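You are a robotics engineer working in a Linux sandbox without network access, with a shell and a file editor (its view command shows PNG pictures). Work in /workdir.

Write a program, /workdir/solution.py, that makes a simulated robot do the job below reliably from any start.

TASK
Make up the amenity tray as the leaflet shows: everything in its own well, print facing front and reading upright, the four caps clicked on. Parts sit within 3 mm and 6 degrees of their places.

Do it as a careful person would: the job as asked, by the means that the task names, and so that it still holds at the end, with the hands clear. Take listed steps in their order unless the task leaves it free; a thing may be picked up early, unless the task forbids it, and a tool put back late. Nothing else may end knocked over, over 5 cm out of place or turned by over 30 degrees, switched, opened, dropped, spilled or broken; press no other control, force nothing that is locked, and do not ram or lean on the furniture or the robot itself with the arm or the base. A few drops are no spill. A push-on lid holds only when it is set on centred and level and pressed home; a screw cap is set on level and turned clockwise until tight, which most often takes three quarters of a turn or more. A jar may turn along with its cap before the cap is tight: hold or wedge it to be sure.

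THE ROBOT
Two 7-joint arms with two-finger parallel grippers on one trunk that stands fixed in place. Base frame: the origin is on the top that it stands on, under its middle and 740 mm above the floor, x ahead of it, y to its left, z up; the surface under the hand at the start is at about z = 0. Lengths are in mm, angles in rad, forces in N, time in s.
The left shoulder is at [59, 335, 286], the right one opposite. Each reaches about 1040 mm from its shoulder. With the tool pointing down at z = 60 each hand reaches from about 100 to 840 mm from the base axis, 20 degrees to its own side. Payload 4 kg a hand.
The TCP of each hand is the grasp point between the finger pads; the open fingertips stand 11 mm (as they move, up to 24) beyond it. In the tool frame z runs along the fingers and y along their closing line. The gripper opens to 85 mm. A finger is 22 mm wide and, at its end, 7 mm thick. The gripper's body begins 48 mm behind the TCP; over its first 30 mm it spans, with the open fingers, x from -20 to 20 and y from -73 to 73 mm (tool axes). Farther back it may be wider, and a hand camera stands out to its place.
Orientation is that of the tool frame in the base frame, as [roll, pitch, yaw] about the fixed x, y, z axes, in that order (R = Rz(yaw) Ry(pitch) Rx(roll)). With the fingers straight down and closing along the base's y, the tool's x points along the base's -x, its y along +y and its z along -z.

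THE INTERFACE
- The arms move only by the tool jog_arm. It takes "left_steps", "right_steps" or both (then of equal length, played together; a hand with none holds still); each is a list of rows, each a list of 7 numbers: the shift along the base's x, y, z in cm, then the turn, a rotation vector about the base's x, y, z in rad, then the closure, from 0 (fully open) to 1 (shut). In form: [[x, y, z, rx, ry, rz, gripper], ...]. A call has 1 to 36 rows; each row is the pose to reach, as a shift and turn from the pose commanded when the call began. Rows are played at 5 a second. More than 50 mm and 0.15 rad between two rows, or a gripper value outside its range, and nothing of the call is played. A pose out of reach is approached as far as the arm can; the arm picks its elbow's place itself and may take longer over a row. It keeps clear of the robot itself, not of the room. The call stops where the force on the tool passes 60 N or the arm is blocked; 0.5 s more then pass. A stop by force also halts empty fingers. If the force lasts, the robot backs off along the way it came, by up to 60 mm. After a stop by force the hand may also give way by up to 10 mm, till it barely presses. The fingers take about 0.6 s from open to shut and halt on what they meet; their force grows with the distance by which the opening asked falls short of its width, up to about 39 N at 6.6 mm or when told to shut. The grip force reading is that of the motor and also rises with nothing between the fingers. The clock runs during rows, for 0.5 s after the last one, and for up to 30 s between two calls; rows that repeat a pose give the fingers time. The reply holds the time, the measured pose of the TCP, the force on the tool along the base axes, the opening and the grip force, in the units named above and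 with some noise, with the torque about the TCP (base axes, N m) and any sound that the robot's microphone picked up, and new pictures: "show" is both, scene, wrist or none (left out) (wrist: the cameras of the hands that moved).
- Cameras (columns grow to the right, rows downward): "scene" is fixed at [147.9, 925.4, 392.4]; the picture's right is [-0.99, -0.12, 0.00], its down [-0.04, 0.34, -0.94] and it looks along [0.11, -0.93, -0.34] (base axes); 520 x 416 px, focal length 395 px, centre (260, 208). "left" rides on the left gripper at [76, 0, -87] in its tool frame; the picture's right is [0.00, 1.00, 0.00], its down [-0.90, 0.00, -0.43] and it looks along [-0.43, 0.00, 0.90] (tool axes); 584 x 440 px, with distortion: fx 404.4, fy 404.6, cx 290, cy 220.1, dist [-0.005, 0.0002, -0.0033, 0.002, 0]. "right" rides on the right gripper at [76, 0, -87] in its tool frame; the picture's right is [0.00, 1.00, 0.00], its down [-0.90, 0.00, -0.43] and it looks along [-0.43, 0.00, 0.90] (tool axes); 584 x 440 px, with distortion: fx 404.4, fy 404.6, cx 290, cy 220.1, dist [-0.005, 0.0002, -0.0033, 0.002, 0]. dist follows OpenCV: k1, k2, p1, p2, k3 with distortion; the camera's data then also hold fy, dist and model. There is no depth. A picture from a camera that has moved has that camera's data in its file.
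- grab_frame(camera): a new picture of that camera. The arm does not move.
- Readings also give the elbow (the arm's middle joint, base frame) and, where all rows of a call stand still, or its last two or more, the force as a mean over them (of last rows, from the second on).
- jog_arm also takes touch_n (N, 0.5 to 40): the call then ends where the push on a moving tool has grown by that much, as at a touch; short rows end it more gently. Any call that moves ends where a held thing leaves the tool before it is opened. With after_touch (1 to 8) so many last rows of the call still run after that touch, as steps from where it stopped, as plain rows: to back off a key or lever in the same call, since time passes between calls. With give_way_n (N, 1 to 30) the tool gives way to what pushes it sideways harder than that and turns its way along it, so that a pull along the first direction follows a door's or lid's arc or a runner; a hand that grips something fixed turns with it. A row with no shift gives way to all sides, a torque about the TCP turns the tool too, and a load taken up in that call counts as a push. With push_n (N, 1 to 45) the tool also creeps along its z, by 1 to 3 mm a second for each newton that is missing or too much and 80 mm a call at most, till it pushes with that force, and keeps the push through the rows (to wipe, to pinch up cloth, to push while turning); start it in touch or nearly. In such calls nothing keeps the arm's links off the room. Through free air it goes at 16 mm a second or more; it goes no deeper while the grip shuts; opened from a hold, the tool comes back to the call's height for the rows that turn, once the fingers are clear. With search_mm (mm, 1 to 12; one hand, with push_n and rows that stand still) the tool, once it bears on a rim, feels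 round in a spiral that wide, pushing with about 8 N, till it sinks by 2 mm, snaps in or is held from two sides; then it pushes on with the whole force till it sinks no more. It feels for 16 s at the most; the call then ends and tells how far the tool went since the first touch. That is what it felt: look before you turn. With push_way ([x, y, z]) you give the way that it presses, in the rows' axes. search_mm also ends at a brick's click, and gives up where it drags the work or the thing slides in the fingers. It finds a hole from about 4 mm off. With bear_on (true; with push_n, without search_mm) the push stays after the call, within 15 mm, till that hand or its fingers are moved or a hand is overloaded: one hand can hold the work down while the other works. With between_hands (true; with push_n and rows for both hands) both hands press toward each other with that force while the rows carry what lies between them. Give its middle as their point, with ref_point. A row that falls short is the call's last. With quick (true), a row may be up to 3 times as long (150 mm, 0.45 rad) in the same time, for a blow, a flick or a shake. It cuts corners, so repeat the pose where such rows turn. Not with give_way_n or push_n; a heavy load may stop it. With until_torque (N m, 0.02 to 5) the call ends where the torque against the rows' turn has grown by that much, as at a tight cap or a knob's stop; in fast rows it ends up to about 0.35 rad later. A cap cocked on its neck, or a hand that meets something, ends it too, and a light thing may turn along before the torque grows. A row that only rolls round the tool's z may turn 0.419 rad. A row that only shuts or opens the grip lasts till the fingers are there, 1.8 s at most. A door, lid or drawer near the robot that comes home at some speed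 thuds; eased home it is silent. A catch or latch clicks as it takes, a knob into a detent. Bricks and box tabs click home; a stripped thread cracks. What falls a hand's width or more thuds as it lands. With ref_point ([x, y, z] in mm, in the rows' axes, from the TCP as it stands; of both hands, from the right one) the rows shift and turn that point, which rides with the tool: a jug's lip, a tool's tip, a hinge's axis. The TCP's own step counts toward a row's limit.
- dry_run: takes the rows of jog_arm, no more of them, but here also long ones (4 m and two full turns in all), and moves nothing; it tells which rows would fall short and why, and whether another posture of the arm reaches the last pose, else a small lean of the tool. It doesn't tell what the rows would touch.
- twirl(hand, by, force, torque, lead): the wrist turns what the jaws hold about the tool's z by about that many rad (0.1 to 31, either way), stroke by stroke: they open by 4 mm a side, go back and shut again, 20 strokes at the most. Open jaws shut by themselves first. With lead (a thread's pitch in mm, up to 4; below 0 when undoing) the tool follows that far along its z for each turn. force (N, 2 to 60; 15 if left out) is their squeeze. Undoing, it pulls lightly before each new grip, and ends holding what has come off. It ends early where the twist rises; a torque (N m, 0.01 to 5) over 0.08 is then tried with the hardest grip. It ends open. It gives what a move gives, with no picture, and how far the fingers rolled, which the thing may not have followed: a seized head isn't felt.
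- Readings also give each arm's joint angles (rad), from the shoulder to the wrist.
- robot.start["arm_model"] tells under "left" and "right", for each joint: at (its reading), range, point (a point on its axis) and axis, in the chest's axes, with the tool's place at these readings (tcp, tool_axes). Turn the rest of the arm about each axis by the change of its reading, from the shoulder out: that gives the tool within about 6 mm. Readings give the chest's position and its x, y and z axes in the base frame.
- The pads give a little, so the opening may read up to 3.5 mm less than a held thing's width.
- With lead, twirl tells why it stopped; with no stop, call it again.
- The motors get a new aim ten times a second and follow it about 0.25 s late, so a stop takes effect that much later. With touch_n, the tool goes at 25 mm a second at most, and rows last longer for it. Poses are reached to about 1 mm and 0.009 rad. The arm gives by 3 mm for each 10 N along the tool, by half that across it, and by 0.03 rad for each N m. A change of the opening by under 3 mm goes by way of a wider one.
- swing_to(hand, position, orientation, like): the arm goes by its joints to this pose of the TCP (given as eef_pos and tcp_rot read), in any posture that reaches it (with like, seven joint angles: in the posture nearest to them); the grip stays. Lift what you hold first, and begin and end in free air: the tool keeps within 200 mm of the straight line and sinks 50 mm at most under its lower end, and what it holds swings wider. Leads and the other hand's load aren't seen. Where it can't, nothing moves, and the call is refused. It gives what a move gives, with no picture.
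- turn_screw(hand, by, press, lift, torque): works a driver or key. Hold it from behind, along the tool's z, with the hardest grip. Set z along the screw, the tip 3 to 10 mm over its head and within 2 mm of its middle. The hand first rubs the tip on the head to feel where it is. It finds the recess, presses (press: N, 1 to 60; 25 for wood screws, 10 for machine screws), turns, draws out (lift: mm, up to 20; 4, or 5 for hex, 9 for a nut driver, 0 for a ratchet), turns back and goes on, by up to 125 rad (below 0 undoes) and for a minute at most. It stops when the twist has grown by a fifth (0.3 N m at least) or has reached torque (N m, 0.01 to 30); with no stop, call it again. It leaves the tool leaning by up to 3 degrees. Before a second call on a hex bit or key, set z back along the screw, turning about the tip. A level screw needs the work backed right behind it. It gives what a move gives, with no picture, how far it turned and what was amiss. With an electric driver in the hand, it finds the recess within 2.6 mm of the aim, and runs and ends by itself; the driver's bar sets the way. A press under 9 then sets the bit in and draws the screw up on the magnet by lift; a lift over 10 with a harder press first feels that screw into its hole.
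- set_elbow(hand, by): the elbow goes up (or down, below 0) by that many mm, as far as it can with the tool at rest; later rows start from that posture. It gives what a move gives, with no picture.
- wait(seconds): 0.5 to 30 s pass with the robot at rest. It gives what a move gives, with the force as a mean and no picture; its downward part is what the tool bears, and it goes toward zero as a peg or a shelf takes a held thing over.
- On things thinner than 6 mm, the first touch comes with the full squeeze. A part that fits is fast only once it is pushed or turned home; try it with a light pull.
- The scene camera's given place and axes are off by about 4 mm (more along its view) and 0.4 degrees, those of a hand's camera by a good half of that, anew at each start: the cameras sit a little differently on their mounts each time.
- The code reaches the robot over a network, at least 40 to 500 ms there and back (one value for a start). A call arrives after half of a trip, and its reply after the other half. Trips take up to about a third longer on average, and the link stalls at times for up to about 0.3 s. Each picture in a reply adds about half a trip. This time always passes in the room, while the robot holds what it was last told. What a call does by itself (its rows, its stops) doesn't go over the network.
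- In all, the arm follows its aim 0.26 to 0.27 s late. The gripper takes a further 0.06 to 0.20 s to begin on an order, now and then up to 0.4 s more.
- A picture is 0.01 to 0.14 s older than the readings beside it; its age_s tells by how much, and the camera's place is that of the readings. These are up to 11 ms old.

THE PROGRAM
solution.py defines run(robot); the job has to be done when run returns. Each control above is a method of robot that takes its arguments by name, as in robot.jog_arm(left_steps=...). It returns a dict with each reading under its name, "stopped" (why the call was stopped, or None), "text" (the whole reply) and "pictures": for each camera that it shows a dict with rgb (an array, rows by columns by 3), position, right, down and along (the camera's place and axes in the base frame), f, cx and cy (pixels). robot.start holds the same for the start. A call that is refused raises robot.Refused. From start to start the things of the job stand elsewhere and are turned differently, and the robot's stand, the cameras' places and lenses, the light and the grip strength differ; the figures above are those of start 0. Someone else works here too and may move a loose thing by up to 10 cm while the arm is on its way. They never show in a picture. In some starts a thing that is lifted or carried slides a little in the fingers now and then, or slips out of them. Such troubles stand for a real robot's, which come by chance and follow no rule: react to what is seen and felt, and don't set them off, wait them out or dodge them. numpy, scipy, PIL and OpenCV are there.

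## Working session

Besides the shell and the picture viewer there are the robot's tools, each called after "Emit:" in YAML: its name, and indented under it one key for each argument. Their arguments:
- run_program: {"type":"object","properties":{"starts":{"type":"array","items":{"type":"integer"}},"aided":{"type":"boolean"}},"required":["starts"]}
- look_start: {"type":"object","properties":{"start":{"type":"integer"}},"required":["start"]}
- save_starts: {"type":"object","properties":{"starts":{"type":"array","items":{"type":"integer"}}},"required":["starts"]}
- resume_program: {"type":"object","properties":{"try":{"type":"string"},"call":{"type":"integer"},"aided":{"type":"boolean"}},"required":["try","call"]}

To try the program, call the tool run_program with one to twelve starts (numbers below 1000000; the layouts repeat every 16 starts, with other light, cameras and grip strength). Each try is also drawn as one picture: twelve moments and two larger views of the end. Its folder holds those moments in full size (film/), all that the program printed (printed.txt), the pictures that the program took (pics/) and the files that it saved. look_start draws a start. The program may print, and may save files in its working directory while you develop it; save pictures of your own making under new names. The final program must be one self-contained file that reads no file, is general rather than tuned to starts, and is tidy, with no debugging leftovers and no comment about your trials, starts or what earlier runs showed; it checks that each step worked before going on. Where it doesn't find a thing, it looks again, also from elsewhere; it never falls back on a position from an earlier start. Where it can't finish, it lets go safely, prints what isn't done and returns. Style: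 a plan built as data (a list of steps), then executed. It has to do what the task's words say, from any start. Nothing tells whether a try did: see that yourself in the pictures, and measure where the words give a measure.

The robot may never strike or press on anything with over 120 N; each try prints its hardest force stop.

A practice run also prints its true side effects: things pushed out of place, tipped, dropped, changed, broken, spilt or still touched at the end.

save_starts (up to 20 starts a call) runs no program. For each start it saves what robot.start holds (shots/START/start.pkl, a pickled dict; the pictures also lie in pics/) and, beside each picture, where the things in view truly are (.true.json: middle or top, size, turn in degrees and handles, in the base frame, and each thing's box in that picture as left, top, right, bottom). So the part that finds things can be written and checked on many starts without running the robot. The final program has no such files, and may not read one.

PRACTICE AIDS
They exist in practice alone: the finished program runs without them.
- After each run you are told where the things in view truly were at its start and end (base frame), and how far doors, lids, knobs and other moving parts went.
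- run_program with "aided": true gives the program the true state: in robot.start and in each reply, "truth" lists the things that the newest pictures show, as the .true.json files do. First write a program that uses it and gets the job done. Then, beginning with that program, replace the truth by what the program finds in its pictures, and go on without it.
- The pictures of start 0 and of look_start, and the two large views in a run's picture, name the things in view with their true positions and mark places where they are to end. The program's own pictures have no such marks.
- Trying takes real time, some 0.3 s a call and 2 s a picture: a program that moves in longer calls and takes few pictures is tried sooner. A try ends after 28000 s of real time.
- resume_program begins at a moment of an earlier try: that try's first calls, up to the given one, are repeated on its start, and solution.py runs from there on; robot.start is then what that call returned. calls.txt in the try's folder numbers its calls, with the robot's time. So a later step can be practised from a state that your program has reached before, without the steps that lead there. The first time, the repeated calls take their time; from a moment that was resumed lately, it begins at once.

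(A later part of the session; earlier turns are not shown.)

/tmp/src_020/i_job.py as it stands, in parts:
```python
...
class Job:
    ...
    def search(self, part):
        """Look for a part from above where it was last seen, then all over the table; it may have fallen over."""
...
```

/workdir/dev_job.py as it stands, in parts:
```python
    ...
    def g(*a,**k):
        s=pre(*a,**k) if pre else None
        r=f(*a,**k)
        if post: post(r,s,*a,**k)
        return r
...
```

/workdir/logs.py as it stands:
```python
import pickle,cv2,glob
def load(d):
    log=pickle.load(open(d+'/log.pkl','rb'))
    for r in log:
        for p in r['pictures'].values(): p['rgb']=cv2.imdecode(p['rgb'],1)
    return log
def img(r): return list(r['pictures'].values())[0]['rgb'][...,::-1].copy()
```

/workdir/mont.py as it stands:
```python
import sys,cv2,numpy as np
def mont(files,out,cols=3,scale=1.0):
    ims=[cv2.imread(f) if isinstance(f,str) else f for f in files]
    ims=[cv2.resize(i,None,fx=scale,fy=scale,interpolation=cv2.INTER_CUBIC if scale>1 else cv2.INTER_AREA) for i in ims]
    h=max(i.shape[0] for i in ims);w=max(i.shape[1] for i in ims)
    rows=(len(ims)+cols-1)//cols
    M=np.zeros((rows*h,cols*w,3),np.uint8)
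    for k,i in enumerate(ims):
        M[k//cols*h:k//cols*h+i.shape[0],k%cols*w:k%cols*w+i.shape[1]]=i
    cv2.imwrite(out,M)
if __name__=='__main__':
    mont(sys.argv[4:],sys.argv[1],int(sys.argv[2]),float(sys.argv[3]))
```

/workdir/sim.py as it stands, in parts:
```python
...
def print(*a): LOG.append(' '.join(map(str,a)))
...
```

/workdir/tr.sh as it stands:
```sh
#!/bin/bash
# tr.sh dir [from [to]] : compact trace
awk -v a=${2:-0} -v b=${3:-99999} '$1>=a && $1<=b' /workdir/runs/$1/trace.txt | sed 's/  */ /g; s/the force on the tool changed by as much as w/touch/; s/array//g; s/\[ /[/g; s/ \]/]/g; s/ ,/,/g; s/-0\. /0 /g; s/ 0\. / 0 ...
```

View /workdir/runs/020_start57/film.png

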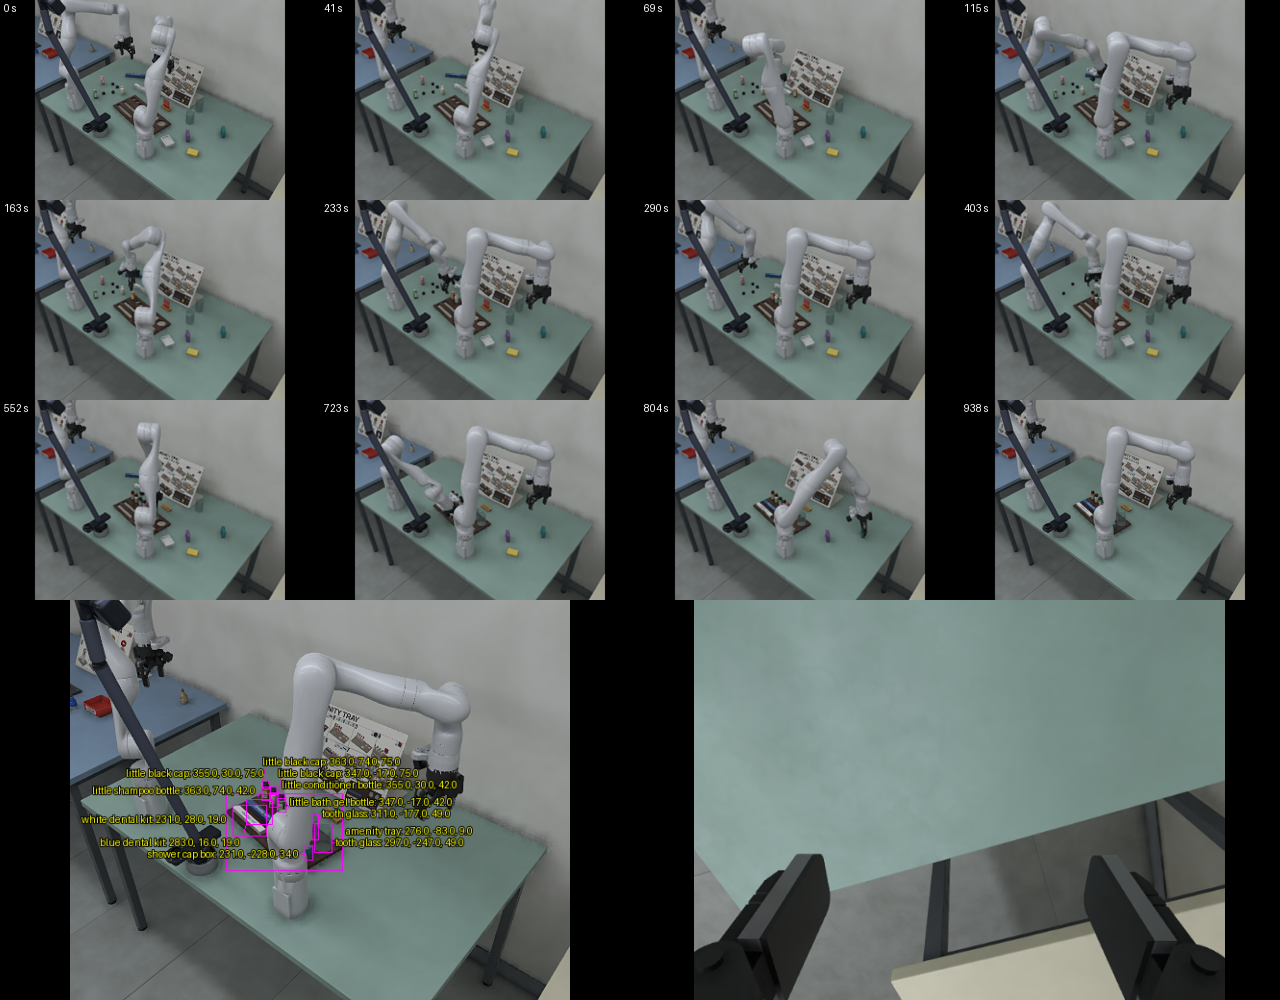

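```bash
cd /workdir && ./tr.sh 020_start48 192 212; echo; ./tr.sh 020_start59 188 206; echo; ./tr.sh 020_start58 222 240
```

```text
 194 51 check
 194 51 tray [0.03 0.13 -0.02] 0.90
 194 51 sight1.0 [373.64 138.34 68. 0 0 -80.65] moved [-0.77 -0.39 0.] mark 1.08 sup 0.98 TRUE-EST [56.4 88.7 -67.5] yaw 167.6 tilt 0
 194 51 ===== cap of the conditioner t=370.1
 194 51 hold ('left', 23, ([430., 227., 27., 0., 0., 60.]), ([381., 92., 95., 0., 0., 55.]))
 196 52 sight3.0 [430.34 227.03 0 0 0 0.] moved [0.47 -0.02 0.] mark 1.06 sup 0.95 TRUE-EST [-0.3 0 0.5] yaw 87.0 tilt 0
 203 53 sight1.5 moved [1.35 -0.84 0.] mark 0.00 sup 0.06 TRUE-EST [-43.7 62.8 0.5] yaw 81.0 tilt 0
 203 53 PRINT cap of the conditioner: it is not between the fingers
 206 54 hold ('left', 23, ([430., 227., 27., 0., 0., 135.]), ([381., 92., 95., 0., 0., 70.]))
 208 55 sight3.0 [430.34 227.03 0 0 0 0.] moved [0. 0 0.] mark 0.00 sup 0.00 TRUE-EST [-42.3 62. 0.5] yaw 81.0 tilt 0
 208 55 sight [388.28 289.25 0 0 0 0.] moved [0.14 0.43 0.] mark 1.11 sup 1.00 TRUE-EST [-0.3 -0.2 0.5] yaw 81.0 tilt 0
 208 55 PRINT cap of the conditioner: it is no longer where it was
 208 55 hold ('left', 23, ([388., 289., 27., -0., -0., -150.]), ([381., 92., 95., 0., 0., 130.]))
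 210 56 sight3.0 [388.52 289.17 0 0 0 0.] moved [0.24 -0.08 0.] mark 1.11 sup 1.00 TRUE-EST [-0.5 -0.2 0.5] yaw 81.0 tilt 0
 210 56 sight [242.6 274.59 0 0 0 0.] moved [-0.69 0.59 0.] mark 1.11 sup 1.00 TRUE-EST [-0.6 0.4 0.5] yaw 89.0 tilt 0

 189 51 UNWIND [-0.007, 0.236, 1.004, 1.616, -0.204, 1.4, 2.276] [-0.782, 0.176, 0.01, 1.588, -0.002, 1.379, 2.033] None
 191 52 sight3.0 [246.72 253.13 0 0 0 0.] moved [-0.98 -0.4 0.] mark 1.09 sup 0.98 TRUE-EST [-25.7 -66.1 0.5] yaw 57.0 tilt 0
 191 52 sight [123. 127.16 0 0 0 0.] moved [-0.52 1.51 0.] mark 1.11 sup 1.00 TRUE-EST [1. 0.8 0.5] yaw 65.0 tilt 0
 191 52 sight [220.07 186.55 0 0 0 0.] moved [-1.31 -0.09 0.] mark 1.11 sup 1.00 TRUE-EST [0.9 0.5 0.5] yaw 57.0 tilt 0
 197 53 sight1.5 moved [-0.71 0.11 0.] mark 0.00 sup 0.03 TRUE-EST [-25. -66.2 0.5] yaw 57.0 tilt 0
 197 53 PRINT cap of the conditioner: it is not between the fingers
 200 54 hold ('left', 23, ([250., 247., 28., 21., -12., 119.]), ([305., -40., 96., 18., -14., 104.]))
 204 55 sight3.0 [246.72 253.13 0 0 0 0.] moved [0. 0 0.] mark 0.00 sup 0.00 TRUE-EST [-25.7 -66.1 0.5] yaw 57.0 tilt 0
 204 55 sight [326.73 313.55 0 0 0 0.] moved [0.23 0.49 0.] mark 1.11 sup 1.00 TRUE-EST [-105.7 -126.6 0.5] yaw 57.0 tilt 0
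 204 55 sight [221.47 187.07 0 0 0 0.] moved [-0.07 0.06 0.] mark 1.11 sup 1.00 TRUE-EST [-0.5 -0.1 0.5] yaw 57.0 tilt 0
 204 55 PRINT cap of the conditioner: it is no longer where it was
 204 55 hold ('left', 23, ([330., 314., 27., -14., -2., -164.]), ([306., -36., 95., 10., -6., 120.]))
 206 56 sight3.0 [326.65 314.17 0 0 0 0.] moved [-0.08 0.62 0.] mark 1.11 sup 1.00 TRUE-EST [-105.7 -127.2 0.5] yaw 57.0 tilt 0
 206 56 sight [221.1 187.36 0 0 0 0.] moved [7.89 -4.32 0.] mark 1.11 sup 1.00 TRUE-EST [-0.1 -0.4 0.5] yaw 57.0 tilt 0

 224 55 check
 224 55 tray [0.24 0.15 0.07] 0.97
 224 55 sight1.0 [387.41 -190.7 68. 0 0 -108.76] moved [-0.24 0.28 0.] mark 1.00 sup 0.90 TRUE-EST [12.6 45.7 -0.5] yaw 167.8 tilt 0
 224 55 ===== cap of the bath gel t=560.8
 224 55 hold ('right', 23, ([239., 45., 27., -0., -0., -105.]), ([375., -234., 95., -0., -0., -106.]))
 226 56 sight3.0 [238.43 45.75 0 0 0 0.] moved [-0.12 0.29 0.] mark 1.06 sup 0.95 TRUE-EST [-1.4 0.3 0.5] yaw 76.0 tilt 0
 226 56 sight [266.16 100.31 0 0 0 0.] moved [-0.54 0.65 0.] mark 1.08 sup 0.97 TRUE-EST [-1.2 0.7 0.5] yaw 95.0 tilt 0
 230 57 sight1.5 moved [-1.83 0.71 0.] mark 0.00 sup 0.06 TRUE-EST [-21.6 45.5 0.5] yaw 80.0 tilt 0
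 230 57 PRINT cap of the bath gel: it is not between the fingers
 233 58 hold ('left', 23, ([242., 46., 27., 0., 10., -0.]), ([374., -231., 95., -9., 7., 103.]))
 237 59 sight3.0 [238.43 45.75 0 0 0 0.] moved [0. 0 0.] mark 0.00 sup 0.00 TRUE-EST [-23.4 46.3 0.5] yaw 80.0 tilt 0
 237 59 sight [264.1 100.59 0 0 0 0.] moved [-0.46 -0.33 0.] mark 1.11 sup 1.00 TRUE-EST [0.9 0.4 0.5] yaw 95.0 tilt 0
 237 59 sight [213.7 91.31 0 0 0 0.] moved [-0.7 -0.46 0.] mark 1.11 sup 1.00 TRUE-EST [1.3 0.7 0.5] yaw 80.0 tilt 0
 237 59 PRINT cap of the bath gel: it is no longer where it was
 237 59 hold ('right', 23, ([214., 91., 27., 0., 0., 180.]), ([374., -234., 95., -0., -0., -106.]))
```

```bash
cd /workdir && ./tr.sh 020_start50 30 200 | cut -c1-170
```

```text
 38 13 tray [0.17 -2.86 0.04] 0.95
 48 17 tray [-0.79 -1.29 -0.02] 0.94
 48 17 survey [([0.55, 1.38, -2.84, 0.1, 0.07, 0.24]), ([-3.28, -0.33, 2.98, -0.06, 0.06, 0.02])] [319.85 -99.38 -89.98] missing []
 48 17 ===== shampoo t=82.0
 50 18 sight3.0 [303.76 152.23 0 0 0 0.] moved [-1.83 0.61 0.] mark 1.25 sup 0.88 TRUE-EST [0.2 -1.2 0.] yaw 33.0 tilt 0
 50 18 print [0. 0 35.] 0.87 TRUE-EST [0.2 -1.2 0.] yaw -2.0 tilt 0
 52 19 sight3.0 [303.28 151.97 0 0 0 35.] moved [-0.54 0.07 0.] mark 1.28 sup 0.90 TRUE-EST [0.7 -1. 0.] yaw -2.0 tilt 0
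 52 19 print [0. 0 -1.5] 0.85 TRUE-EST [0.7 -1. 0.] yaw -0.5 tilt 0
 52 19 hold ('left', 30, ([303., 152., 54., 0., 0., 124.]), ([378., 71., 60., 0., 0., 0.]))
 54 20 sight3.0 [303.95 151.75 0 0 0 33.5] moved [0.44 -0.55 0.] mark 1.25 sup 0.87 TRUE-EST [0. -0.8 0.] yaw -0.5 tilt 0
 57 21 sight1.5 moved [-0.35 0.54 0.] mark 0.00 sup 0.76 TRUE-EST [0.6 -1. 0.] yaw -0.5 tilt 0
 61 22 load [-0.14 0.17 -0.29 0.01 0.03 0.] sup 0.94 w 29.80 TRUE-EST [-0.9 -0.5 0.1] yaw -7.2 tilt 0
 61 22 tray [0.28 0.11 0.] 0.91
 65 22 move {'push_n': 6, 'touch_n': 2.5} [0.4 0.17 -0.19 0.01 -0.06 -0.28] w 29.80 touch 
 68 23 check
 70 24 tray [-0.15 -0.14 -0.05] 0.94
 70 24 sight1.0 [377.72 70.28 6. 0 0 -90.03] moved [0.19 -0.19 0.] mark 1.28 sup 0.90 TRUE-EST [-0.7 -0.3 0.] yaw -8.0 tilt 0
 70 24 print [0. 0 -7.5] 0.85 TRUE-EST [-0.7 -0.3 0.] yaw -0.5 tilt 0
 72 25 tray [0.04 -0.25 0.04] 0.94
 72 25 sight1.0 [377.39 70.31 6. 0 0 -89.99] moved [0.15 -0.16 0.] mark 1.13 sup 0.79 TRUE-EST [-0.4 -0.3 0.] yaw -8.0 tilt 0
 72 25 print [0. 0 -7.] 0.83 TRUE-EST [-0.4 -0.3 0.] yaw -1.0 tilt 0
 74 26 tray [0.14 0.07 -0.02] 0.92
 74 26 sight1.0 [377.51 69.89 6. 0 0 -90.02] moved [0.4 -0.19 0.] mark 1.32 sup 0.93 TRUE-EST [-0.5 0.1 0.] yaw -8.0 tilt 0
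 74 26 print [0. 0 -7.5] 0.85 TRUE-EST [-0.5 0.1 0.] yaw -0.5 tilt 0
 74 26 PRINT shampoo: its print is not to the front
 74 26 hold ('left', 30, ([378., 70., 60., 0., 0., -8.]), ([378., 70., 60., 0., 0., -0.]))
 76 27 sight3.0 [377.53 69.92 6. 0 0 -97.52] moved [-0.03 0.02 0.] mark 1.34 sup 0.94 TRUE-EST [-0.5 0.1 0.] yaw -0.5 tilt 0
 79 28 sight1.5 moved [-0.15 0 0.] mark 0.00 sup 0.93 TRUE-EST [-0.5 -0.1 0.] yaw -0.5 tilt 0
 83 29 load [-0.14 0.62 0.24 0.55 -0.04 -0.] sup 0.90 w 30.00 TRUE-EST [-0.5 -0.5 -0.4] yaw 0.2 tilt 0
 83 29 tray [-0.15 0.28 -0.06] 0.93
 85 29 move {'push_n': 6, 'touch_n': 2.5} [0.07 0.34 0.24 0.15 0.05 -0.02] w 30.00 touch 
 88 30 check
 90 31 tray [0.15 -0.06 0.08] 0.95
 90 31 sight1.0 [378.26 70.29 6. 0 0 -90.] moved [0.03 0.41 0.] mark 1.26 sup 0.88 TRUE-EST [-0.3 -0.3 0.] yaw -0.0 tilt 0
 90 31 print [0. 0 -1.] 0.84 TRUE-EST [-0.3 -0.3 0.] yaw 1.0 tilt 0
 90 31 ===== conditioner t=158.2
 92 32 sight3.0 [478.52 -13.24 0 0 0 0.] moved [-1.23 1.13 0.] mark 1.18 sup 0.83 TRUE-EST [0.5 -0.8 0.] yaw -87.0 tilt 0
 92 32 print [0. 0 -59.] 0.47 TRUE-EST [0.5 -0.8 0.] yaw -28.0 tilt 0
 94 33 sight3.0 [478.07 -13.83 0 0 0 -59.] moved [0.27 -0.69 0.] mark 1.20 sup 0.84 TRUE-EST [0.9 -0.2 0.] yaw -28.0 tilt 0
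 94 33 print [0. 0 -29.] 0.84 TRUE-EST [0.9 -0.2 0.] yaw 1.0 tilt 0
 96 34 sight3.0 [478.66 -13.72 0 0 0 -88.] moved [-0.08 0.59 0.] mark 1.29 sup 0.91 TRUE-EST [0.3 -0.3 0.] yaw 1.0 tilt 0
 96 34 print [0. 0 1.] 0.86 TRUE-EST [0.3 -0.3 0.] yaw 0.0 tilt 0
 96 34 hold ('right', 30, ([479., -14., 54., 0., 0., -57.]), ([378., 24., 60., 0., 0., -60.]))
 99 34 UNWIND [-1.695, 0.595, -1.545, 1.557, 0.593, 1.569, 1.395] [-0.805, 0.178, -0.024, 1.587, 0.007, 1.381, 2.018] None
 101 35 sight3.0 [479.7 -14.94 0 0 0 -87.] moved [1.27 0.98 0.] mark 1.25 sup 0.87 TRUE-EST [-0.7 0.9 0.] yaw 0.0 tilt 0
 106 36 sight1.5 moved [-0.1 -0.03 0.] mark 0.00 sup 0.74 TRUE-EST [-0.7 0.8 0.] yaw 0.0 tilt 0
 110 37 load [0.07 0.39 -0.27 0.2 -0.35 0.] sup 0.81 w 29.40 TRUE-EST [-0.4 1.5 0.3] yaw -0.3 tilt 0
 110 37 tray [0.17 -0.39 -0.01] 0.97
 113 37 move {'push_n': 6, 'touch_n': 2.5} [0.23 0.17 -0.27 0.08 0.04 -0.21] w 29.40 touch 
 116 38 check
 118 39 tray [-0.01 0.09 0.05] 0.94
 118 39 sight1.0 [378.7 24.16 6. 0 0 -89.93] moved [-0.41 0.01 0.] mark 1.31 sup 0.92 TRUE-EST [-0.7 0.8 0.] yaw -0.1 tilt 0
 118 39 print [0. 0 -1.] 0.82 TRUE-EST [-0.7 0.8 0.] yaw 0.9 tilt 0
 118 39 ===== bath gel t=217.5
 121 40 sight3.0 [414.06 140.14 0 0 0 0.] moved [-0.91 -0.6 0.] mark 1.25 sup 0.87 TRUE-EST [-1.1 -0.1 0.] yaw -105.0 tilt 0
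 121 40 print [0. 0 -56.5] 0.26 TRUE-EST [-1.1 -0.1 0.] yaw -48.5 tilt 0
 124 41 sight3.0 [414.51 140.14 0 0 0 -56.5] moved [0.26 0.38 0.] mark 1.26 sup 0.88 TRUE-EST [-1.5 -0.1 0.] yaw -48.5 tilt 0
 124 41 print [0. 0 -51.5] 0.82 TRUE-EST [-1.5 -0.1 0.] yaw 3.0 tilt 0
 126 42 sight3.0 [414.31 139.64 0 0 0 -108.] moved [0.53 -0.04 0.] mark 1.25 sup 0.87 TRUE-EST [-1.3 0.4 0.] yaw 3.0 tilt 0
 126 42 print [0. 0 2.5] 0.81 TRUE-EST [-1.3 0.4 0.] yaw 0.5 tilt 0
 126 42 hold ('left', 30, ([414., 140., 54., 0., 0., 44.]), ([379., -22., 60., 0., 0., 60.]))
 130 43 sight3.0 [413.1 140.99 0 0 0 -105.5] moved [-0.97 -1.52 0.] mark 1.33 sup 0.93 TRUE-EST [-0.1 -1. 0.] yaw 0.5 tilt 0
 133 44 sight1.5 moved [-0.3 0.14 0.] mark 0.00 sup 0.76 TRUE-EST [-0.3 -1.2 0.] yaw 0.5 tilt 0
 137 45 load [-0.28 0.01 0.15 0 -0.03 -0.] sup 0.78 w 29.40 TRUE-EST [0.3 -0.3 0.1] yaw 0.1 tilt 0
 137 45 tray [-0.38 0.01 0.05] 0.91
 143 45 move {'push_n': 6, 'touch_n': 2.5} [0.16 -0.53 0.35 0.02 0.08 -0.14] w 29.40 touch 
 146 46 check
 148 47 tray [0.06 -0.22 -0.07] 0.93
 148 47 sight1.0 [377.27 -21.69 6. 0 0 -90.02] moved [0.3 -0.41 0.] mark 1.31 sup 0.92 TRUE-EST [-0.3 -0.3 0.] yaw 0.0 tilt 0
 148 47 print [0. 0 0.5] 0.85 TRUE-EST [-0.3 -0.3 0.] yaw -0.5 tilt 0
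 148 47 ===== body lotion t=281.6
 150 48 sight3.0 [161.28 -56.1 0 0 0 0.] moved [-1.68 1.13 0.] mark 1.30 sup 0.91 TRUE-EST [0.7 -0.9 0.] yaw 64.0 tilt 0
 150 48 print [0. 0 54.] 0.64 TRUE-EST [0.7 -0.9 0.] yaw 10.0 tilt 0
 152 49 sight3.0 [160.99 -56.37 0 0 0 54.] moved [-0.39 0.07 0.] mark 1.26 sup 0.88 TRUE-EST [1. -0.6 0.] yaw 10.0 tilt 0
 152 49 print [0. 0 11.] 0.86 TRUE-EST [1. -0.6 0.] yaw -1.0 tilt 0
 152 49 hold ('left', 30, ([161., -56., 54., -0., -0., -145.]), ([378., -67., 60., 0., 0., 60.]))
 154 50 sight3.0 [160.99 -56.85 0 0 0 65.] moved [-0.44 -0.21 0.] mark 1.09 sup 0.77 TRUE-EST [1. -0.1 0.] yaw -1.0 tilt 0
 158 51 sight1.5 moved [-0.24 0.2 0.] mark 0.00 sup 0.73 TRUE-EST [1.3 0 0.] yaw -1.0 tilt 0
 162 52 load [-0.48 -0.19 -2.66 0.21 0.4 -0.] sup 0.91 w 29.10 TRUE-EST [-0.2 -1.1 0.2] yaw 3.2 tilt 0
 162 52 tray [0.2 -0.07 0.13] 0.97
 169 52 move {'push_n': 6, 'touch_n': 2.5} [0.19 0.02 0.04 0.06 -0.05 -0.2] w 29.10 touch 
 172 53 check
 174 54 tray [-0.08 0.59 -0.08] 0.91
 174 54 sight1.0 [378.11 -68.27 6. 0 0 -89.97] moved [0.82 -0.04 0.] mark 1.31 sup 0.92 TRUE-EST [-1.1 -0.7 0.] yaw 3.0 tilt 0
 174 54 print [0. 0 3.5] 0.85 TRUE-EST [-1.1 -0.7 0.] yaw -0.5 tilt 0
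 176 55 tray [-0.06 -0.24 -0.03] 0.91
 176 55 sight1.0 [377.95 -67.95 6. 0 0 -89.99] moved [0.54 0.02 0.] mark 1.28 sup 0.90 TRUE-EST [-1. -1.1 0.] yaw 3.0 tilt 0
 176 55 print [0. 0 4.] 0.85 TRUE-EST [-1. -1.1 0.] yaw -1.0 tilt 0
 178 56 tray [-0.26 -0.2 0.02] 0.92
 178 56 sight1.0 [377.49 -68.07 6. 0 0 -89.97] moved [0.94 -0.23 0.] mark 1.33 sup 0.93 TRUE-EST [-0.5 -0.9 0.] yaw 3.0 tilt 0
 178 56 print [0. 0 3.5] 0.83 TRUE-EST [-0.5 -0.9 0.] yaw -0.5 tilt 0
 178 56 PRINT body lotion: its print is not to the front
 178 56 hold ('right', 30, ([377., -68., 60., 0., 0., -56.]), ([378., -67., 60., 0., 0., -60.]))
 182 57 sight3.0 [378.41 -69.34 6. 0 0 -86.47] moved [1.32 0.84 0.] mark 1.43 sup 1.00 TRUE-EST [-1.4 0.3 0.] yaw -0.5 tilt 0
 188 58 sight1.5 moved [-0.2 -0.21 0.] mark 0.00 sup 0.86 TRUE-EST [-1.2 0.2 0.] yaw -0.5 tilt 0
 192 59 load [0.31 0.52 0.17 0.29 -0.59 0.] sup 0.85 w 29.50 TRUE-EST [-0.7 1. -0.2] yaw -0.2 tilt 0
 192 59 tray [-0.11 0.1 -0.02] 0.94
 197 59 move {'push_n': 6, 'touch_n': 2.5} [0.26 0.18 0.28 -0.13 -0.04 0.15] w 29.50 touch 
 200 60 check
```

```bash
cd /workdir && cat > /tmp/tw.py <<'E'
import re,glob,sys,numpy as np,collections
errs=collections.defaultdict(list)
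for d in sorted(sum([glob.glob('runs/%s_*'%b) for b in sys.argv[1:]],[])):
    cur=None; chk=False; hist=collections.defaultdict(list)
    try: L=open(d+'/trace.txt')
    except: continue
    for l in L:
        m=re.search(r'===== (.*) t=',l)
        if m: cur=m.group(1); chk=False; hist[cur].append('|')
        if 'check' in l: chk=True
        if ' hold ' in l: chk=False; hist[cur].append('h')
        m=re.search(r'print \[(.*?)\] ([\d.]+) TRUE-EST.*yaw (\S+)',l)
        if m and chk and float(m.group(2))>.3:
            e=float(m.group(1).split()[2]); 
            if cur in('shampoo','conditioner','bath gel','body lotion'):
                hist[cur].append('%g(%g)'%(e,round(e+float(m.group(3)))))
            errs[cur].append(float(m.group(3)))
    print(d[5:],' ;; '.join(' '.join(hist[k]) for k in('shampoo','conditioner','bath gel','body lotion')))
for k,v in errs.items(): print(k,len(v),np.mean(v).round(2),np.std(v).round(2),min(v),max(v))
E
python /tmp/tw.py 020
```

```text
020_start48 | h 0.5(0) | 5(6) 6.5(6) 6.5(6) h 0(0) ;; | h 1.5(1) | 0.5(1) ;; | h 0(0) | -1(-1) ;; | h 0(-1) | -0.5(-1)
020_start49 | h 1(1) | 1(1) ;; | h 0(-1) | 1.5(1) ;; | h 2.5(3) | 3(3) ;; | h 0.5(0) | 0(0)
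020_start50 | h -7.5(-8) -7(-8) -7.5(-8) h -1(0) | 5(5) 6(5) 5(5) h 0.5(0) ;; | h -1(0) | 7(6) 6.5(6) 7(6) 6.5(6) h -0.5(-1) ;; | h 0.5(0) | 0.5(1) ;; | h 3.5(3) 4(3) 3.5(3) h 0(0) | 6(6) 6(6) 6(6) h -0.5(0)
020_start51 | h 0(0) | -0.5(-1) ;; | h 1.5(0) | 1.5(0) ;; | h -1.5(-1) | -0.5(-2) ;; | h 0.5(0) | 26.5(0) 53.5(0) -52(-1) h -29.5(-27) -28.5(-27) -29.5(-27) h 1.5(2)
020_start52 | h h -0.5(-1) | -2(-1) ;; | h 0(0) | 0(0) ;; | h 1(1) | 0(1) ;; | h 3.5(3) 3.5(3) 3(3) h 0.5(0) | 0(0)
020_start53 | h 0.5(1) | 1(0) ;; | h h 8.5(8) 8.5(8) 9(8) h 0.5(0) | 0.5(0) ;; | h -1(-1) | -1(-1) ;; | h 1(1) | 0.5(1)
020_start54 | h -1(-1) | -1.5(-2) ;; | h 0(0) | 0(-1) ;; | h -0.5(0) | 3(3) ;; | h 0(-1) | 7.5(6) 7.5(6) 7(6) 6.5(6) h 0.5(0)
020_start55 | h -1(-1) | -0.5(-1) ;; | h -0.5(-1) | 0(-1) ;; | h 0(-1) | 5(5) 5.5(5) 6(5) h 0(0) ;; | h h h 0(0) | 0(-1)
020_start56 | h -2.5(-2) | -1.5(-2) ;; | h 1(0) | 0(1) ;; | h 2.5(2) | 2(3) ;; | h 1.5(1) | 1(1)
020_start57 | h 0(-1) | 0(-1) ;; | h 1(1) | 1.5(1) ;; | h -0.5(-1) | -1(0) ;; | h 0.5(0) | -0.5(0)
020_start58 | h 0.5(0) | -0.5(0) ;; | h -3.5(-3) -2.5(-3) | -4(-4) ;; | h -0.5(0) | 1.5(2) ;; | h -2(-1) | -1.5(-1)
020_start59 | h 0(0) | 0(0) ;; | h -0.5(-1) | -1.5(-2) ;; | h -0.5(0) | -0.5(0) ;; | h 1.5(1) | 1(1)
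shampoo 33 -0.1 0.57 -1.0 1.4
conditioner 32 -0.4 0.56 -1.3 0.9
bath gel 27 0.11 0.55 -1.4 0.9
body lotion 43 -0.79 12.06 -53.9 51.4
welcome card 25 0.19 0.85 -0.6 3.0
blue dental kit 24 0.03 0.31 -0.7 0.5
white dental kit 24 -0.1 0.29 -0.7 0.3
shower cap box 19 -0.01 0.38 -0.7 0.6
cotton pads box 20 -0.43 0.49 -1.4 0.3
```

```bash
cd /workdir && ./tr.sh 020_start50 200 400 | grep -v "sight\| tray" | cut -c1-170
```

```text
 200 60 check
 202 61 print [0. 0 0.] 0.81 TRUE-EST [-1.2 0.9 0.] yaw -0.0 tilt 0
 202 61 ===== cap of the shampoo t=374.1
 202 61 hold ('left', 23, ([397., 349., 27., 0., 0., 105.]), ([379., 70., 95., 0., 0., 104.]))
 214 64 load [-0.14 -0.08 0.5 0.16 -0.59 0.] sup 1.00 w 22.90 TRUE-EST [-135.4 90.3 -94.] yaw 56.4 tilt 0
 217 64 move {'push_n': 6, 'touch_n': 2.5} [0.31 0.14 8.7 -0.18 -0.15 0.04] w 22.90 touch 
 218 64 move {'push_n': 3, 'search_mm': 3} [1.67 1.99 1.3 -0.36 -0.13 -0.76] w 22.90 
 219 64 move {'push_n': 10} [1.54 2.02 -0.1 -0.5 -0.05 0.04] w 22.90 snap
 220 64 move {'push_n': 1} [1.39 1.8 0 -0.53 0.06 0.04] w 22.90 
 223 65 check
 223 65 ===== cap of the conditioner t=427.9
 223 65 hold ('left', 23, ([283., 297., 27., 14., -2., 164.]), ([379., 22., 95., 9., -7., 104.]))
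 229 67 PRINT cap of the conditioner: it is not between the fingers
 232 68 hold ('left', 23, ([285., 302., 28., -24., -10., -133.]), ([381., 19., 96., 21., -12., 118.]))
 234 69 PRINT cap of the conditioner: it is no longer where it was
 234 69 hold ('left', 23, ([277., 343., 28., 21., -12., 119.]), ([381., 31., 96., -21., -12., -120.]))
 244 72 move {'show': 'wrist'} [-322.18 -109.59 -41.3 0 -0.23 -119.17] w 0.30 the held thing left the tool; the commanded p 
 244 72 PRINT cap of the conditioner: stopped in row 2 (left hand): the held thing left the tool; the commanded pose is now the measured one
 258 77 tumbled 3 [310. 310. 18.] sup 0.97 (([306., 308., 11., 73., 63., 63.]), np.float64(-0.0)) TRUE-EST [0 -0.7 -0.4] yaw 179.0 tilt 90
 258 77 hold ('left', 23, ([330., 304., 27., 59., -5., 161.]), ([370., 12., 93., 52., 30., -112.]))
 261 77 UNWIND [1.658, -0.215, 2.349, 1.609, 0.154, 1.382, 1.915] [-0.773, 0.175, 0.012, 1.59, 0.002, 1.375, 2.028] None
 270 80 load [-0.04 -0.48 -0.58 0.11 0.2 -0.] sup 0.95 w 22.80 TRUE-EST [0.5 -0.2 0.3] yaw 18.8 tilt 179
 273 80 move {'push_n': 6, 'touch_n': 2.5} [-0.06 0.47 9.82 -0.23 -0.12 -0.08] w 22.80 touch 
 274 80 move {'push_n': 3, 'search_mm': 3} [-1.49 1.51 9.85 -0.11 -0.05 -0.97] w 22.80 
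 275 80 move {'push_n': 1} [-1.94 1.9 10.14 -0.2 -0.07 0.15] w 22.80 
 278 81 load [-0.02 -0.24 0.16 0.08 0.14 0.] sup 0.94 w 22.80 TRUE-EST [0.9 -0.9 -0.1] yaw 18.9 tilt 178
 283 81 move {'push_n': 6, 'touch_n': 2.5} [0.57 0.12 10. -0.06 0.04 -0.44] w 22.80 touch 
 284 81 move {'push_n': 3, 'search_mm': 4} [1.03 0.17 10.06 0.15 0.18 0.22] w 22.80 
 285 81 move {'push_n': 1} [1.08 0.18 10.26 0.16 0.18 -0.24] w 22.80 
 288 82 load [-0.02 0.11 0.49 0.07 0.13 0.] sup 0.94 w 22.80 TRUE-EST [0.9 0 -0.3] yaw 19.2 tilt 178
 295 82 move {'push_n': 6, 'touch_n': 2.5} [0.1 0.33 10.67 0.05 0.08 -0.03] w 22.80 touch 
 296 82 move {'push_n': 3, 'search_mm': 5} [-1.86 -4.35 11.46 0.12 -0.03 -0.11] w 22.80 
 297 82 move {'push_n': 1} [-2.47 -4.24 11.94 -0.01 -0.02 -0.03] w 22.80 
 300 83 load [-0.14 -0.27 -0.02 0.11 0.19 0.] sup 0.93 w 22.80 TRUE-EST [0.2 -0.2 -0.6] yaw 19.0 tilt 179
 307 83 move {'push_n': 6, 'touch_n': 2.5} [0.2 -0.28 10.45 0.16 0.27 -0.01] w 22.80 touch 
 308 83 move {'push_n': 3, 'search_mm': 6} [-0.57 -6.35 11.55 0.25 0.22 -0.03] w 22.80 
 309 83 move {'push_n': 1} [-1.26 -6.33 11.82 0.1 0.17 -0.] w 22.80 
 310 83 PRINT cap of the conditioner: it does not go in
 312 84 move {'show': 'wrist'} [-226.75 -3.41 39.71 -0.58 -1.36 41.29] w 0.10 the held thing left the tool; the commanded p thud
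 324 89 tumbled 3 [291. 138. 8.] sup 0.97 (([291., 138., 15., 95., 153., 0.]), np.float64(-0.0)) TRUE-EST [0.5 -0.3 0.5] yaw 128.0 tilt 180
 324 89 hold ('right', 23, ([277., 139., 27., -1., -40., -3.]), ([366., 266., 25., 58., 24., -124.]))
 327 89 UNWIND [1.335, -0.531, 1.593, 1.614, 0.529, 1.525, 1.473] [-0.77, 0.175, 0.017, 1.59, 0.002, 1.377, 2.033] None
 337 92 load [-0.12 -1.02 -0.07 -0.19 0 -0.] sup 0.75 w 23.00 TRUE-EST [-0.8 0.2 2.2] yaw 179.4 tilt 90
 345 92 move {'push_n': 6, 'touch_n': 2.5} [-250.53 -8.44 -58.41 42.81 -99.57 -100.38] w 23.00 touch 
 358 97 tumbled 3 [381. 279. 11.] sup 1.00 (([375., 274., 11., 40., 102., 102.]), np.float64(-0.0)) TRUE-EST [0.7 -0.5 -0.4] yaw 179.3 tilt 90
 358 97 hold ('left', 23, ([392., 292., 27., -46., -20., -127.]), ([370., 12., 93., 52., 30., -112.]))
 367 100 load [0.31 -0.57 -3.12 -0.07 -0.12 -0.] sup 0.60 w 22.80 TRUE-EST [-0.2 -0.3 2.6] yaw -8.9 tilt 1
 370 100 move {'push_n': 6, 'touch_n': 2.5} [-0.12 -0.1 -1.91 -0.15 0.01 -0.03] w 22.80 touch 
 371 100 move {'push_n': 10} [0.49 0.59 -3.55 0.06 0.15 0.06] w 22.80 snap
 372 100 move {'push_n': 1} [0.33 0.04 -3.32 -0.12 -0.08 -0.12] w 22.80 
 375 101 check
 375 101 ===== cap of the bath gel t=796.5
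 375 101 hold ('left', 23, ([207., 389., 28., -31., -18., -117.]), ([382., -13., 96., -31., -18., -116.]))
 385 104 load [-0.17 -0.09 0.39 0.46 0.79 0.] sup 0.84 w 22.80 TRUE-EST [1.8 46.2 -26.] yaw -10.3 tilt 0
 389 104 move {'push_n': 6, 'touch_n': 2.5} [0.55 -0.42 1.31 -0.27 -0.11 0.29] w 22.80 touch 
 390 104 move {'push_n': 10} [0.32 0.2 -0.27 -0.2 -0.29 0.15] w 22.80 snap
 391 104 move {'push_n': 1} [0.66 -0.05 -0.1 -0.15 -0.11 0.35] w 22.80 
 394 105 check
 394 105 ===== cap of the body lotion t=830.6
 394 105 hold ('right', 23, ([245., 164., 27., -0., -0., -105.]), ([378., -67., 95., -0., -0., -105.]))
```

```bash
cd /workdir && ./tr.sh 020_start51 405 521 | grep -v " tray" | cut -c1-170; cat show.py off.py
```

```text
 405 97 check
 405 97 sight1.0 [298.88 -6.06 22. 0 0 101.27] moved [0.25 1.73 0.21] mark 1.74 sup 0.96 TRUE-EST [1.1 1.1 0.2] yaw 179.7 tilt 0
 405 97 ===== shower cap box t=797.8
 408 98 sight3.0 [289.55 -387.18 0 0 0 -133.4] moved [-0.24 -0.42 0.67] mark 1.60 sup 0.99 TRUE-EST [0.5 0.2 0.] yaw -0.6 tilt 0
 408 98 print [0. 0 0.] 0.72 TRUE-EST [0.5 0.2 0.] yaw -0.6 tilt 0
 408 98 hold ('right', 52, ([291., -389., 52., 12., -5., 136.]), ([257., 83., 58., 1., -10., 11.]))
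 411 99 sight3.0 [289.62 -387.76 0 0 0 -133.27] moved [0.37 0.44 0.13] mark 1.61 sup 1.00 TRUE-EST [0.4 0.8 0.] yaw -0.7 tilt 0
 416 100 sight1.5 moved [-0.08 0.06 -0.05] mark 0.00 sup 0.95 TRUE-EST [0.3 0.7 0.] yaw -0.7 tilt 0
 421 101 load [-0.61 -0.73 -0.95 -1.1 0.03 -0.01] sup 0.65 w 51.70 TRUE-EST [-0.3 0.7 0.7] yaw 0.3 tilt 0
 426 101 move {'push_n': 6, 'touch_n': 2.5} [0.17 0.2 -0.68 -0.19 0.12 0.04] w 51.70 touch 
 429 102 check
 432 103 sight1.0 [258.86 83.47 6. 0 0 100.67] moved [0.03 0.9 -0.07] mark 1.61 sup 1.00 TRUE-EST [0.1 0.5 0.] yaw 0.3 tilt 0
 432 103 print [0. 0 0.] 0.68 TRUE-EST [0.1 0.5 0.] yaw 0.3 tilt 0
 432 103 ===== cotton pads box t=854.7
 434 104 sight3.0 [397.84 -502.68 0 0 0 -20.53] moved [1.57 -1.17 0.17] mark 1.61 sup 1.00 TRUE-EST [0.2 1.7 0.] yaw -0.5 tilt 0
 434 104 print [0. 0 0.] 0.58 TRUE-EST [0.2 1.7 0.] yaw -0.5 tilt 0
 434 104 hold ('right', 20, ([398., -503., 56., 0., 0., 159.]), ([309., 93., 62., 0., 0., -79.]))
 436 105 sight3.0 [397.16 -502.19 0 0 0 -20.89] moved [-0.81 0.22 -0.36] mark 1.41 sup 0.88 TRUE-EST [0.8 1.2 0.] yaw -0.1 tilt 0
 439 106 sight1.5 moved [0.06 0.03 0.15] mark 0.00 sup 0.92 TRUE-EST [0.8 1.2 0.] yaw -0.3 tilt 0
 443 107 load [-0.5 0.63 -0.11 -0.01 0.23 0.08] sup 0.92 w 19.40 TRUE-EST [0.6 1.2 0.2] yaw -0.5 tilt 1
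 445 107 move {'push_n': 6, 'touch_n': 2.5} [0.06 0.17 0.09 -0.05 -0.17 -0.2] w 19.40 touch 
 448 108 check
 450 109 sight1.0 [308.47 92.25 6. 0 0 100.63] moved [-0.55 0.27 -0.13] mark 1.61 sup 1.00 TRUE-EST [0.5 0.8 0.] yaw -0.6 tilt 0
 450 109 print [0. 0 0.] 0.52 TRUE-EST [0.5 0.8 0.] yaw -0.6 tilt 0
 450 109 ===== shampoo t=891.3
 450 109 check
 452 110 sight1.0 [244.4 -243.92 6. 0 0 100.76] moved [0.93 0.11 0.] mark 1.43 sup 1.00 TRUE-EST [-0.4 0.9 0.] yaw -0.8 tilt 0
 452 110 print [0. 0 -0.5] 0.82 TRUE-EST [-0.4 0.9 0.] yaw -0.3 tilt 0
 452 110 ===== conditioner t=894.7
 452 110 check
 452 110 sight1.0 [236.32 -198.79 6. 0 0 100.76] moved [0.78 -0.37 0.] mark 1.06 sup 0.74 TRUE-EST [-0.3 0.8 0.] yaw 0.2 tilt 0
 452 110 print [0. 0 1.5] 0.82 TRUE-EST [-0.3 0.8 0.] yaw -1.3 tilt 0
 452 110 ===== bath gel t=894.7
 452 110 check
 454 111 sight1.0 [229.01 -153.43 6. 0 0 100.93] moved [0.82 0.21 0.] mark 1.13 sup 0.79 TRUE-EST [-2. 0.4 0.] yaw -1.9 tilt 0
 454 111 print [0. 0 -0.5] 0.72 TRUE-EST [-2. 0.4 0.] yaw -1.4 tilt 0
 454 111 ===== body lotion t=899.5
 454 111 check
 454 111 sight1.0 [220.43 -109.01 6. 0 0 101.21] moved [0.41 0.08 0.] mark 1.23 sup 0.88 TRUE-EST [-2.4 1. 0.] yaw -0.2 tilt 0
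 454 111 print [0. 0 26.5] 0.32 TRUE-EST [-2.4 1. 0.] yaw -26.7 tilt 0
 456 112 sight1.0 [220.25 -108.93 6. 0 0 101.38] moved [0.37 0.27 0.] mark 0.75 sup 0.65 TRUE-EST [-2.2 0.9 0.] yaw -0.4 tilt 0
 456 112 print [0. 0 53.5] 0.36 TRUE-EST [-2.2 0.9 0.] yaw -53.9 tilt 0
 458 113 sight1.0 [220.18 -108.97 6. 0 0 101.56] moved [0.52 0.26 0.] mark 1.01 sup 0.70 TRUE-EST [-2.2 1. 0.] yaw -0.6 tilt 0
 458 113 print [0. 0 -52.] 0.43 TRUE-EST [-2.2 1. 0.] yaw 51.4 tilt 0
 460 114 sight1.0 [220.22 -109.06 6. 0 0 101.49] moved [0.28 0.09 0.] mark 1.20 sup 0.84 TRUE-EST [-2.2 1.1 0.] yaw -0.5 tilt 0
 460 114 print [0. 0 25.5] 0.29 TRUE-EST [-2.2 1.1 0.] yaw -26.0 tilt 0
 460 114 PRINT body lotion: its print is not to the front
 460 114 hold ('left', 30, ([220., -109., 60., 0., 0., 128.]), ([220., -109., 60., 0., 0., 101.]))
 464 115 sight3.0 [217.35 -107.27 6. 0 0 128.06] moved [3.07 1.18 0.] mark 1.28 sup 0.90 TRUE-EST [0.6 -0.7 0.] yaw -27.1 tilt 0
 468 116 sight1.5 moved [0.29 -0.39 0.] mark 0.00 sup 0.98 TRUE-EST [0.5 -1.2 0.] yaw -27.1 tilt 0
 472 117 load [0.37 0.18 1.16 0.02 -0.47 -0.] sup 0.58 w 30.10 TRUE-EST [-0.2 -0.9 -0.5] yaw -26.7 tilt 0
 479 117 move {'push_n': 6, 'touch_n': 2.5} [-0.48 0.28 1.06 0.22 0.05 -0.05] w 30.10 touch 
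 482 118 check
 484 119 sight1.0 [220.42 -108.32 6. 0 0 101.26] moved [-0.52 0.16 0.] mark 1.01 sup 0.71 TRUE-EST [-1.4 -1.7 0.] yaw -27.3 tilt 0
 484 119 print [0. 0 -29.5] 0.66 TRUE-EST [-1.4 -1.7 0.] yaw 2.2 tilt 0
 486 120 sight1.0 [220.74 -108.4 6. 0 0 101.43] moved [-0.7 0.12 0.] mark 1.19 sup 0.83 TRUE-EST [-1.7 -1.6 0.] yaw -27.4 tilt 0
 486 120 print [0. 0 -28.5] 0.44 TRUE-EST [-1.7 -1.6 0.] yaw 1.1 tilt 0
 488 121 sight1.0 [220.15 -108.18 6. 0 0 101.23] moved [-0.75 0.34 0.] mark 0.98 sup 0.69 TRUE-EST [-1.2 -1.8 0.] yaw -27.2 tilt 0
 488 121 print [0. 0 -29.5] 0.76 TRUE-EST [-1.2 -1.8 0.] yaw 2.3 tilt 0
 488 121 PRINT body lotion: its print is not to the front
 488 121 hold ('left', 30, ([220., -108., 60., 0., 0., 87.]), ([220., -107., 60., 0., 0., 116.]))
 490 122 sight3.0 [218.61 -108.73 6. 0 0 71.73] moved [-1.01 1.29 0.] mark 1.27 sup 0.89 TRUE-EST [0.4 -1.3 0.] yaw 2.3 tilt 0
 494 123 sight1.5 moved [-0.42 -0.24 0.] mark 0.00 sup 0.82 TRUE-EST [0.3 -0.8 0.] yaw 2.3 tilt 0
 498 124 load [0.67 0.17 2.47 0.17 -0.7 0.] sup 0.54 w 29.60 TRUE-EST [0.1 -0.6 -2.9] yaw 2.0 tilt 0
 506 124 move {'push_n': 6, 'touch_n': 2.5} [-0.22 -0.61 2.56 0.12 -0.18 -0.13] w 29.60 touch 
 509 125 check
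 511 126 sight1.0 [219.98 -107.48 6. 0 0 101.3] moved [0.39 0.07 0.] mark 1.03 sup 0.74 TRUE-EST [-1. -1.5 0.] yaw 1.7 tilt 0
 511 126 print [0. 0 1.5] 0.79 TRUE-EST [-1. -1.5 0.] yaw 0.2 tilt 0
 511 126 ===== cap of the shampoo t=1000.8
 511 126 check
 511 126 sight1.0 [244.39 -241.88 68. 0 0 100.81] moved [0.68 2.39 0.] mark 1.11 sup 1.00 TRUE-EST [-0.4 -1.1 -0.5] yaw 126.2 tilt 0
 511 126 ===== cap of the conditioner t=1000.8
 511 126 check
 511 126 sight1.0 [235.74 -196.84 68. 0 0 102.81] moved [0.78 2.49 0.] mark 1.11 sup 1.00 TRUE-EST [0.3 -1.2 -0.5] yaw 163.2 tilt 0
 511 126 ===== cap of the bath gel t=1000.8
 511 126 check
 511 126 sight1.0 [226.79 -151.82 68. 0 0 100.81] moved [0.56 1.87 0.] mark 1.11 sup 1.00 TRUE-EST [9.2 -46.2 -0.5] yaw 165.2 tilt 0
 511 126 ===== cap of the body lotion t=1000.8
 511 126 check
 511 126 sight1.0 [219.32 -107.6 68. 0 0 102.82] moved [-0.16 0.66 0.] mark 1.11 sup 1.00 TRUE-EST [16.7 -90.4 -0.5] yaw 163.2 tilt 0
 511 126 ===== welcome card t=1000.8
 511 126 check
 511 126 sight1.0 [200.21 -58.35 6. 0 0 100.03] moved [0.29 1.8 -1.28] mark 1.64 sup 0.90 TRUE-EST [0.8 -0.7 0.] yaw 1.0 tilt 0
 511 126 print [0. 0 0.] 0.85 TRUE-EST [0.8 -0.7 0.] yaw 1.0 tilt 0
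 511 126 ===== left glass t=1000.8
 511 126 check
 511 126 sight1.0 [205.04 8.44 6. 0 0 101.31] moved [-0.21 -0.04 0.] mark 0.94 sup 0.83 TRUE-EST [1. -1.4 0.5] yaw 91.7 tilt 0
 511 126 ===== right glass t=1000.8
 511 126 check
 513 127 sight1.0 [191.71 79.19 6. 0 0 100.67] moved [-0.47 0.04 0.] mark 1.04 sup 0.91 TRUE-EST [0.3 -1.2 0.5] yaw 4.3 tilt 0
 513 127 ===== blue dental kit t=1006.5
 513 127 check
 515 128 sight1.0 [299.94 -162.23 6. 0 0 100.58] moved [-0.59 0.03 0.03] mark 2.00 sup 1.00 TRUE-EST [0.1 -0.8 0.] yaw 0.4 tilt 0
 515 128 print [0. 0 0.] 0.79 TRUE-EST [0.1 -0.8 0.] yaw 0.4 tilt 0
 515 128 ===== white dental kit t=1010.5
 515 128 check
 515 128 sight1.0 [350.69 -151.86 6. 0 0 100.45] moved [0.31 0.24 -0.11] mark 1.87 sup 0.94 TRUE-EST [0.3 -1.1 0.] yaw -0.4 tilt 0
 515 128 print [0. 0 0.] 0.75 TRUE-EST [0.3 -1.1 0.] yaw -0.4 tilt 0
 515 128 ===== soap dish t=1010.5
 515 128 check
 515 128 sight1.0 [300.96 -3.77 6. 0 0 100.55] moved [0. 0 0.] mark 0.00 sup 0.00 TRUE-EST [0. -1.2 0.1] yaw 0.4 tilt 0
 517 129 sight1.0 [300.6 -4.15 6. 0 0 100.82] moved [-0.6 0.32 0.23] mark 1.81 sup 0.90 TRUE-EST [0.4 -0.8 0.1] yaw 0.2 tilt 0
 517 129 ===== yellow soap t=1014.9
 517 129 check
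 517 129 sight1.0 [299.55 -4.27 22. 0 0 100.77] moved [0.1 1.06 -0.05] mark 1.70 sup 0.93 TRUE-EST [0.5 -0.7 0.2] yaw -179.8 tilt 0
 517 129 ===== shower cap box t=1014.9
 517 129 check
 519 130 sight1.0 [258.16 85.09 6. 0 0 100.78] moved [-0.03 1.27 0.21] mark 1.61 sup 1.00 TRUE-EST [0.8 -1.1 0.] yaw 0.2 tilt 0
 519 130 print [0. 0 0.] 0.65 TRUE-EST [0.8 -1.1 0.] yaw 0.2 tilt 0
 519 130 ===== cotton pads box t=1019.0
 519 130 check
 519 130 sight1.0 [308.21 93.97 6. 0 0 100.49] moved [-0.47 0.44 -0.07] mark 1.54 sup 0.96 TRUE-EST [0.8 -1. 0.] yaw -0.5 tilt 0
 519 130 print [0. 0 0.] 0.63 TRUE-EST [0.8 -1. 0.] yaw -0.5 tilt 0
from off import *
import sys
ims=[]
for a in sys.argv[1:]:
    if '_' in a: d=a; continue
    v=job_views('runs/'+d,[int(a)])[int(a)]
    ims.append(cv2.putText(img(v.r).copy(),d[-2:]+':'+a,(5,20),0,.7,(0,255,255),2))
ims+=[ims[0]*0]*(-len(ims)%3)
cv2.imwrite('v/a.png',cv2.resize(np.vstack([np.hstack(ims[i:i+3]) for i in range(0,len(ims),3)]),None,fx=.8,fy=.8,interpolation=cv2.INTER_AREA))
import sys,glob,time
sys.path.insert(0,"/workdir")
from logs import *
from mont import mont
for f in sorted(glob.glob('/workdir/src/*.py'))+['/workdir/dev_common.py']: exec(compile(open(f).read(),f,'exec'))
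class R: pass
def views_of(d):
    log=load(d); R.start=log[0]; arms={s:Arm(R,s) for s in SHOULDERS}; vs=[]
    for r in log[1:]:
        a=arms[list(r['pictures'])[0]]; a.reply=r; v=View(a); v.r=r; v.tag=r['tag']; v.truth=r.get('truth'); v.d=d; vs.append(v)
    for a in arms.values():
        a.colour_cast=colour_cast([v for v in vs if v.arm is a][:5])
        for v in vs:
            if v.arm is a and 'fix' in v.r: a.lens_fix=v.r['fix']
        if not any('fix' in v.r for v in vs): fit_tray([v for v in vs if v.arm is a and v.tag in('calib','')],true_pose(log[0]['truth'][0]),[],True)
    return vs
def draw(im,v,shape,pose,col=(0,0,255),S=1,o=(0,0)):
    for q in v.project(carry(pose,shape.edges(carry(inverse(pose),v.eye))[0])):
        q=(q-o+.5)*S-.5
        if 0<=q[0]<im.shape[1]-1 and 0<=q[1]<im.shape[0]-1: im[int(q[1]+.5),int(q[0]+.5)]=col
def tname(p): return 'black cap' if p.kind is CAP else 'glass' if p.kind is GLASS else p.name
def job_views(d,idx=None):
    log=pickle.load(open(d+'/log.pkl','rb')); R.start=log[0]; vs={}
    for i,r in enumerate(log[1:]):
        if idx is not None and not (idx(r) if callable(idx) else i in idx): continue
        for p in r['pictures'].values(): p['rgb']=cv2.imdecode(p['rgb'],1)
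        side=list(r['pictures'])[0]; a=Arm(R,side); a.reply=r
        last=[q for q in log[1:] if side in q['pictures'] and 'fix' in q][-1]; a.lens_fix=last['fix']; a.colour_cast=last['cast']
        v=View(a); v.r=r; v.tag=r['tag']; v.truth=r.get('truth') or []; v.d=d; v.i=i; vs[i]=v
        k=r if r.get('table') is not None else next((q for q in log[i+1:] if q.get('table') is not None),last)
        room=v.room=Room(make_plan()); room.tray=k['tray']; room.table=k['table']; room.fixtures=[Solid(*s) for s in k['fixtures'][:11]]; room.card_block=[Solid(*s) for s in k['fixtures'][11:]]
        for p in room.parts: p.pose=k['poses'].get(p.name); p.placed=p.name in k['placed']
        room.in_hand=room.named(k['in_hand']); v.held=k['held']
    return vs
def tru(v,p):
    return [true_pose(t) for t in v.truth if tname(p) in t['name']]
def crop(v,p,poses,R=80,S=3,c=None):
    c=v.project(carry(poses[0],p.kind.shape.middle) if c is None else c); o=np.clip(c.astype(int)-R,0,v.size-2*R)
    im=cv2.resize(img(v.r)[o[1]:o[1]+2*R,o[0]:o[0]+2*R],None,fx=S,fy=S,interpolation=cv2.INTER_CUBIC)
    for pose,col in zip(poses,[(255,0,0),(0,255,0),(0,255,255),(255,0,255)]):
        for q in v.project(carry(pose,p.kind.shape.edges(carry(inverse(pose),v.eye))[0])): cv2.circle(im,tuple(np.round((q-o+.5)*S-.5).astype(int)),1,col,-1)
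    cv2.putText(im,'%s %d'%(v.d[5:],v.i),(3,14),0,.5,(0,255,255),1)
    return im
```

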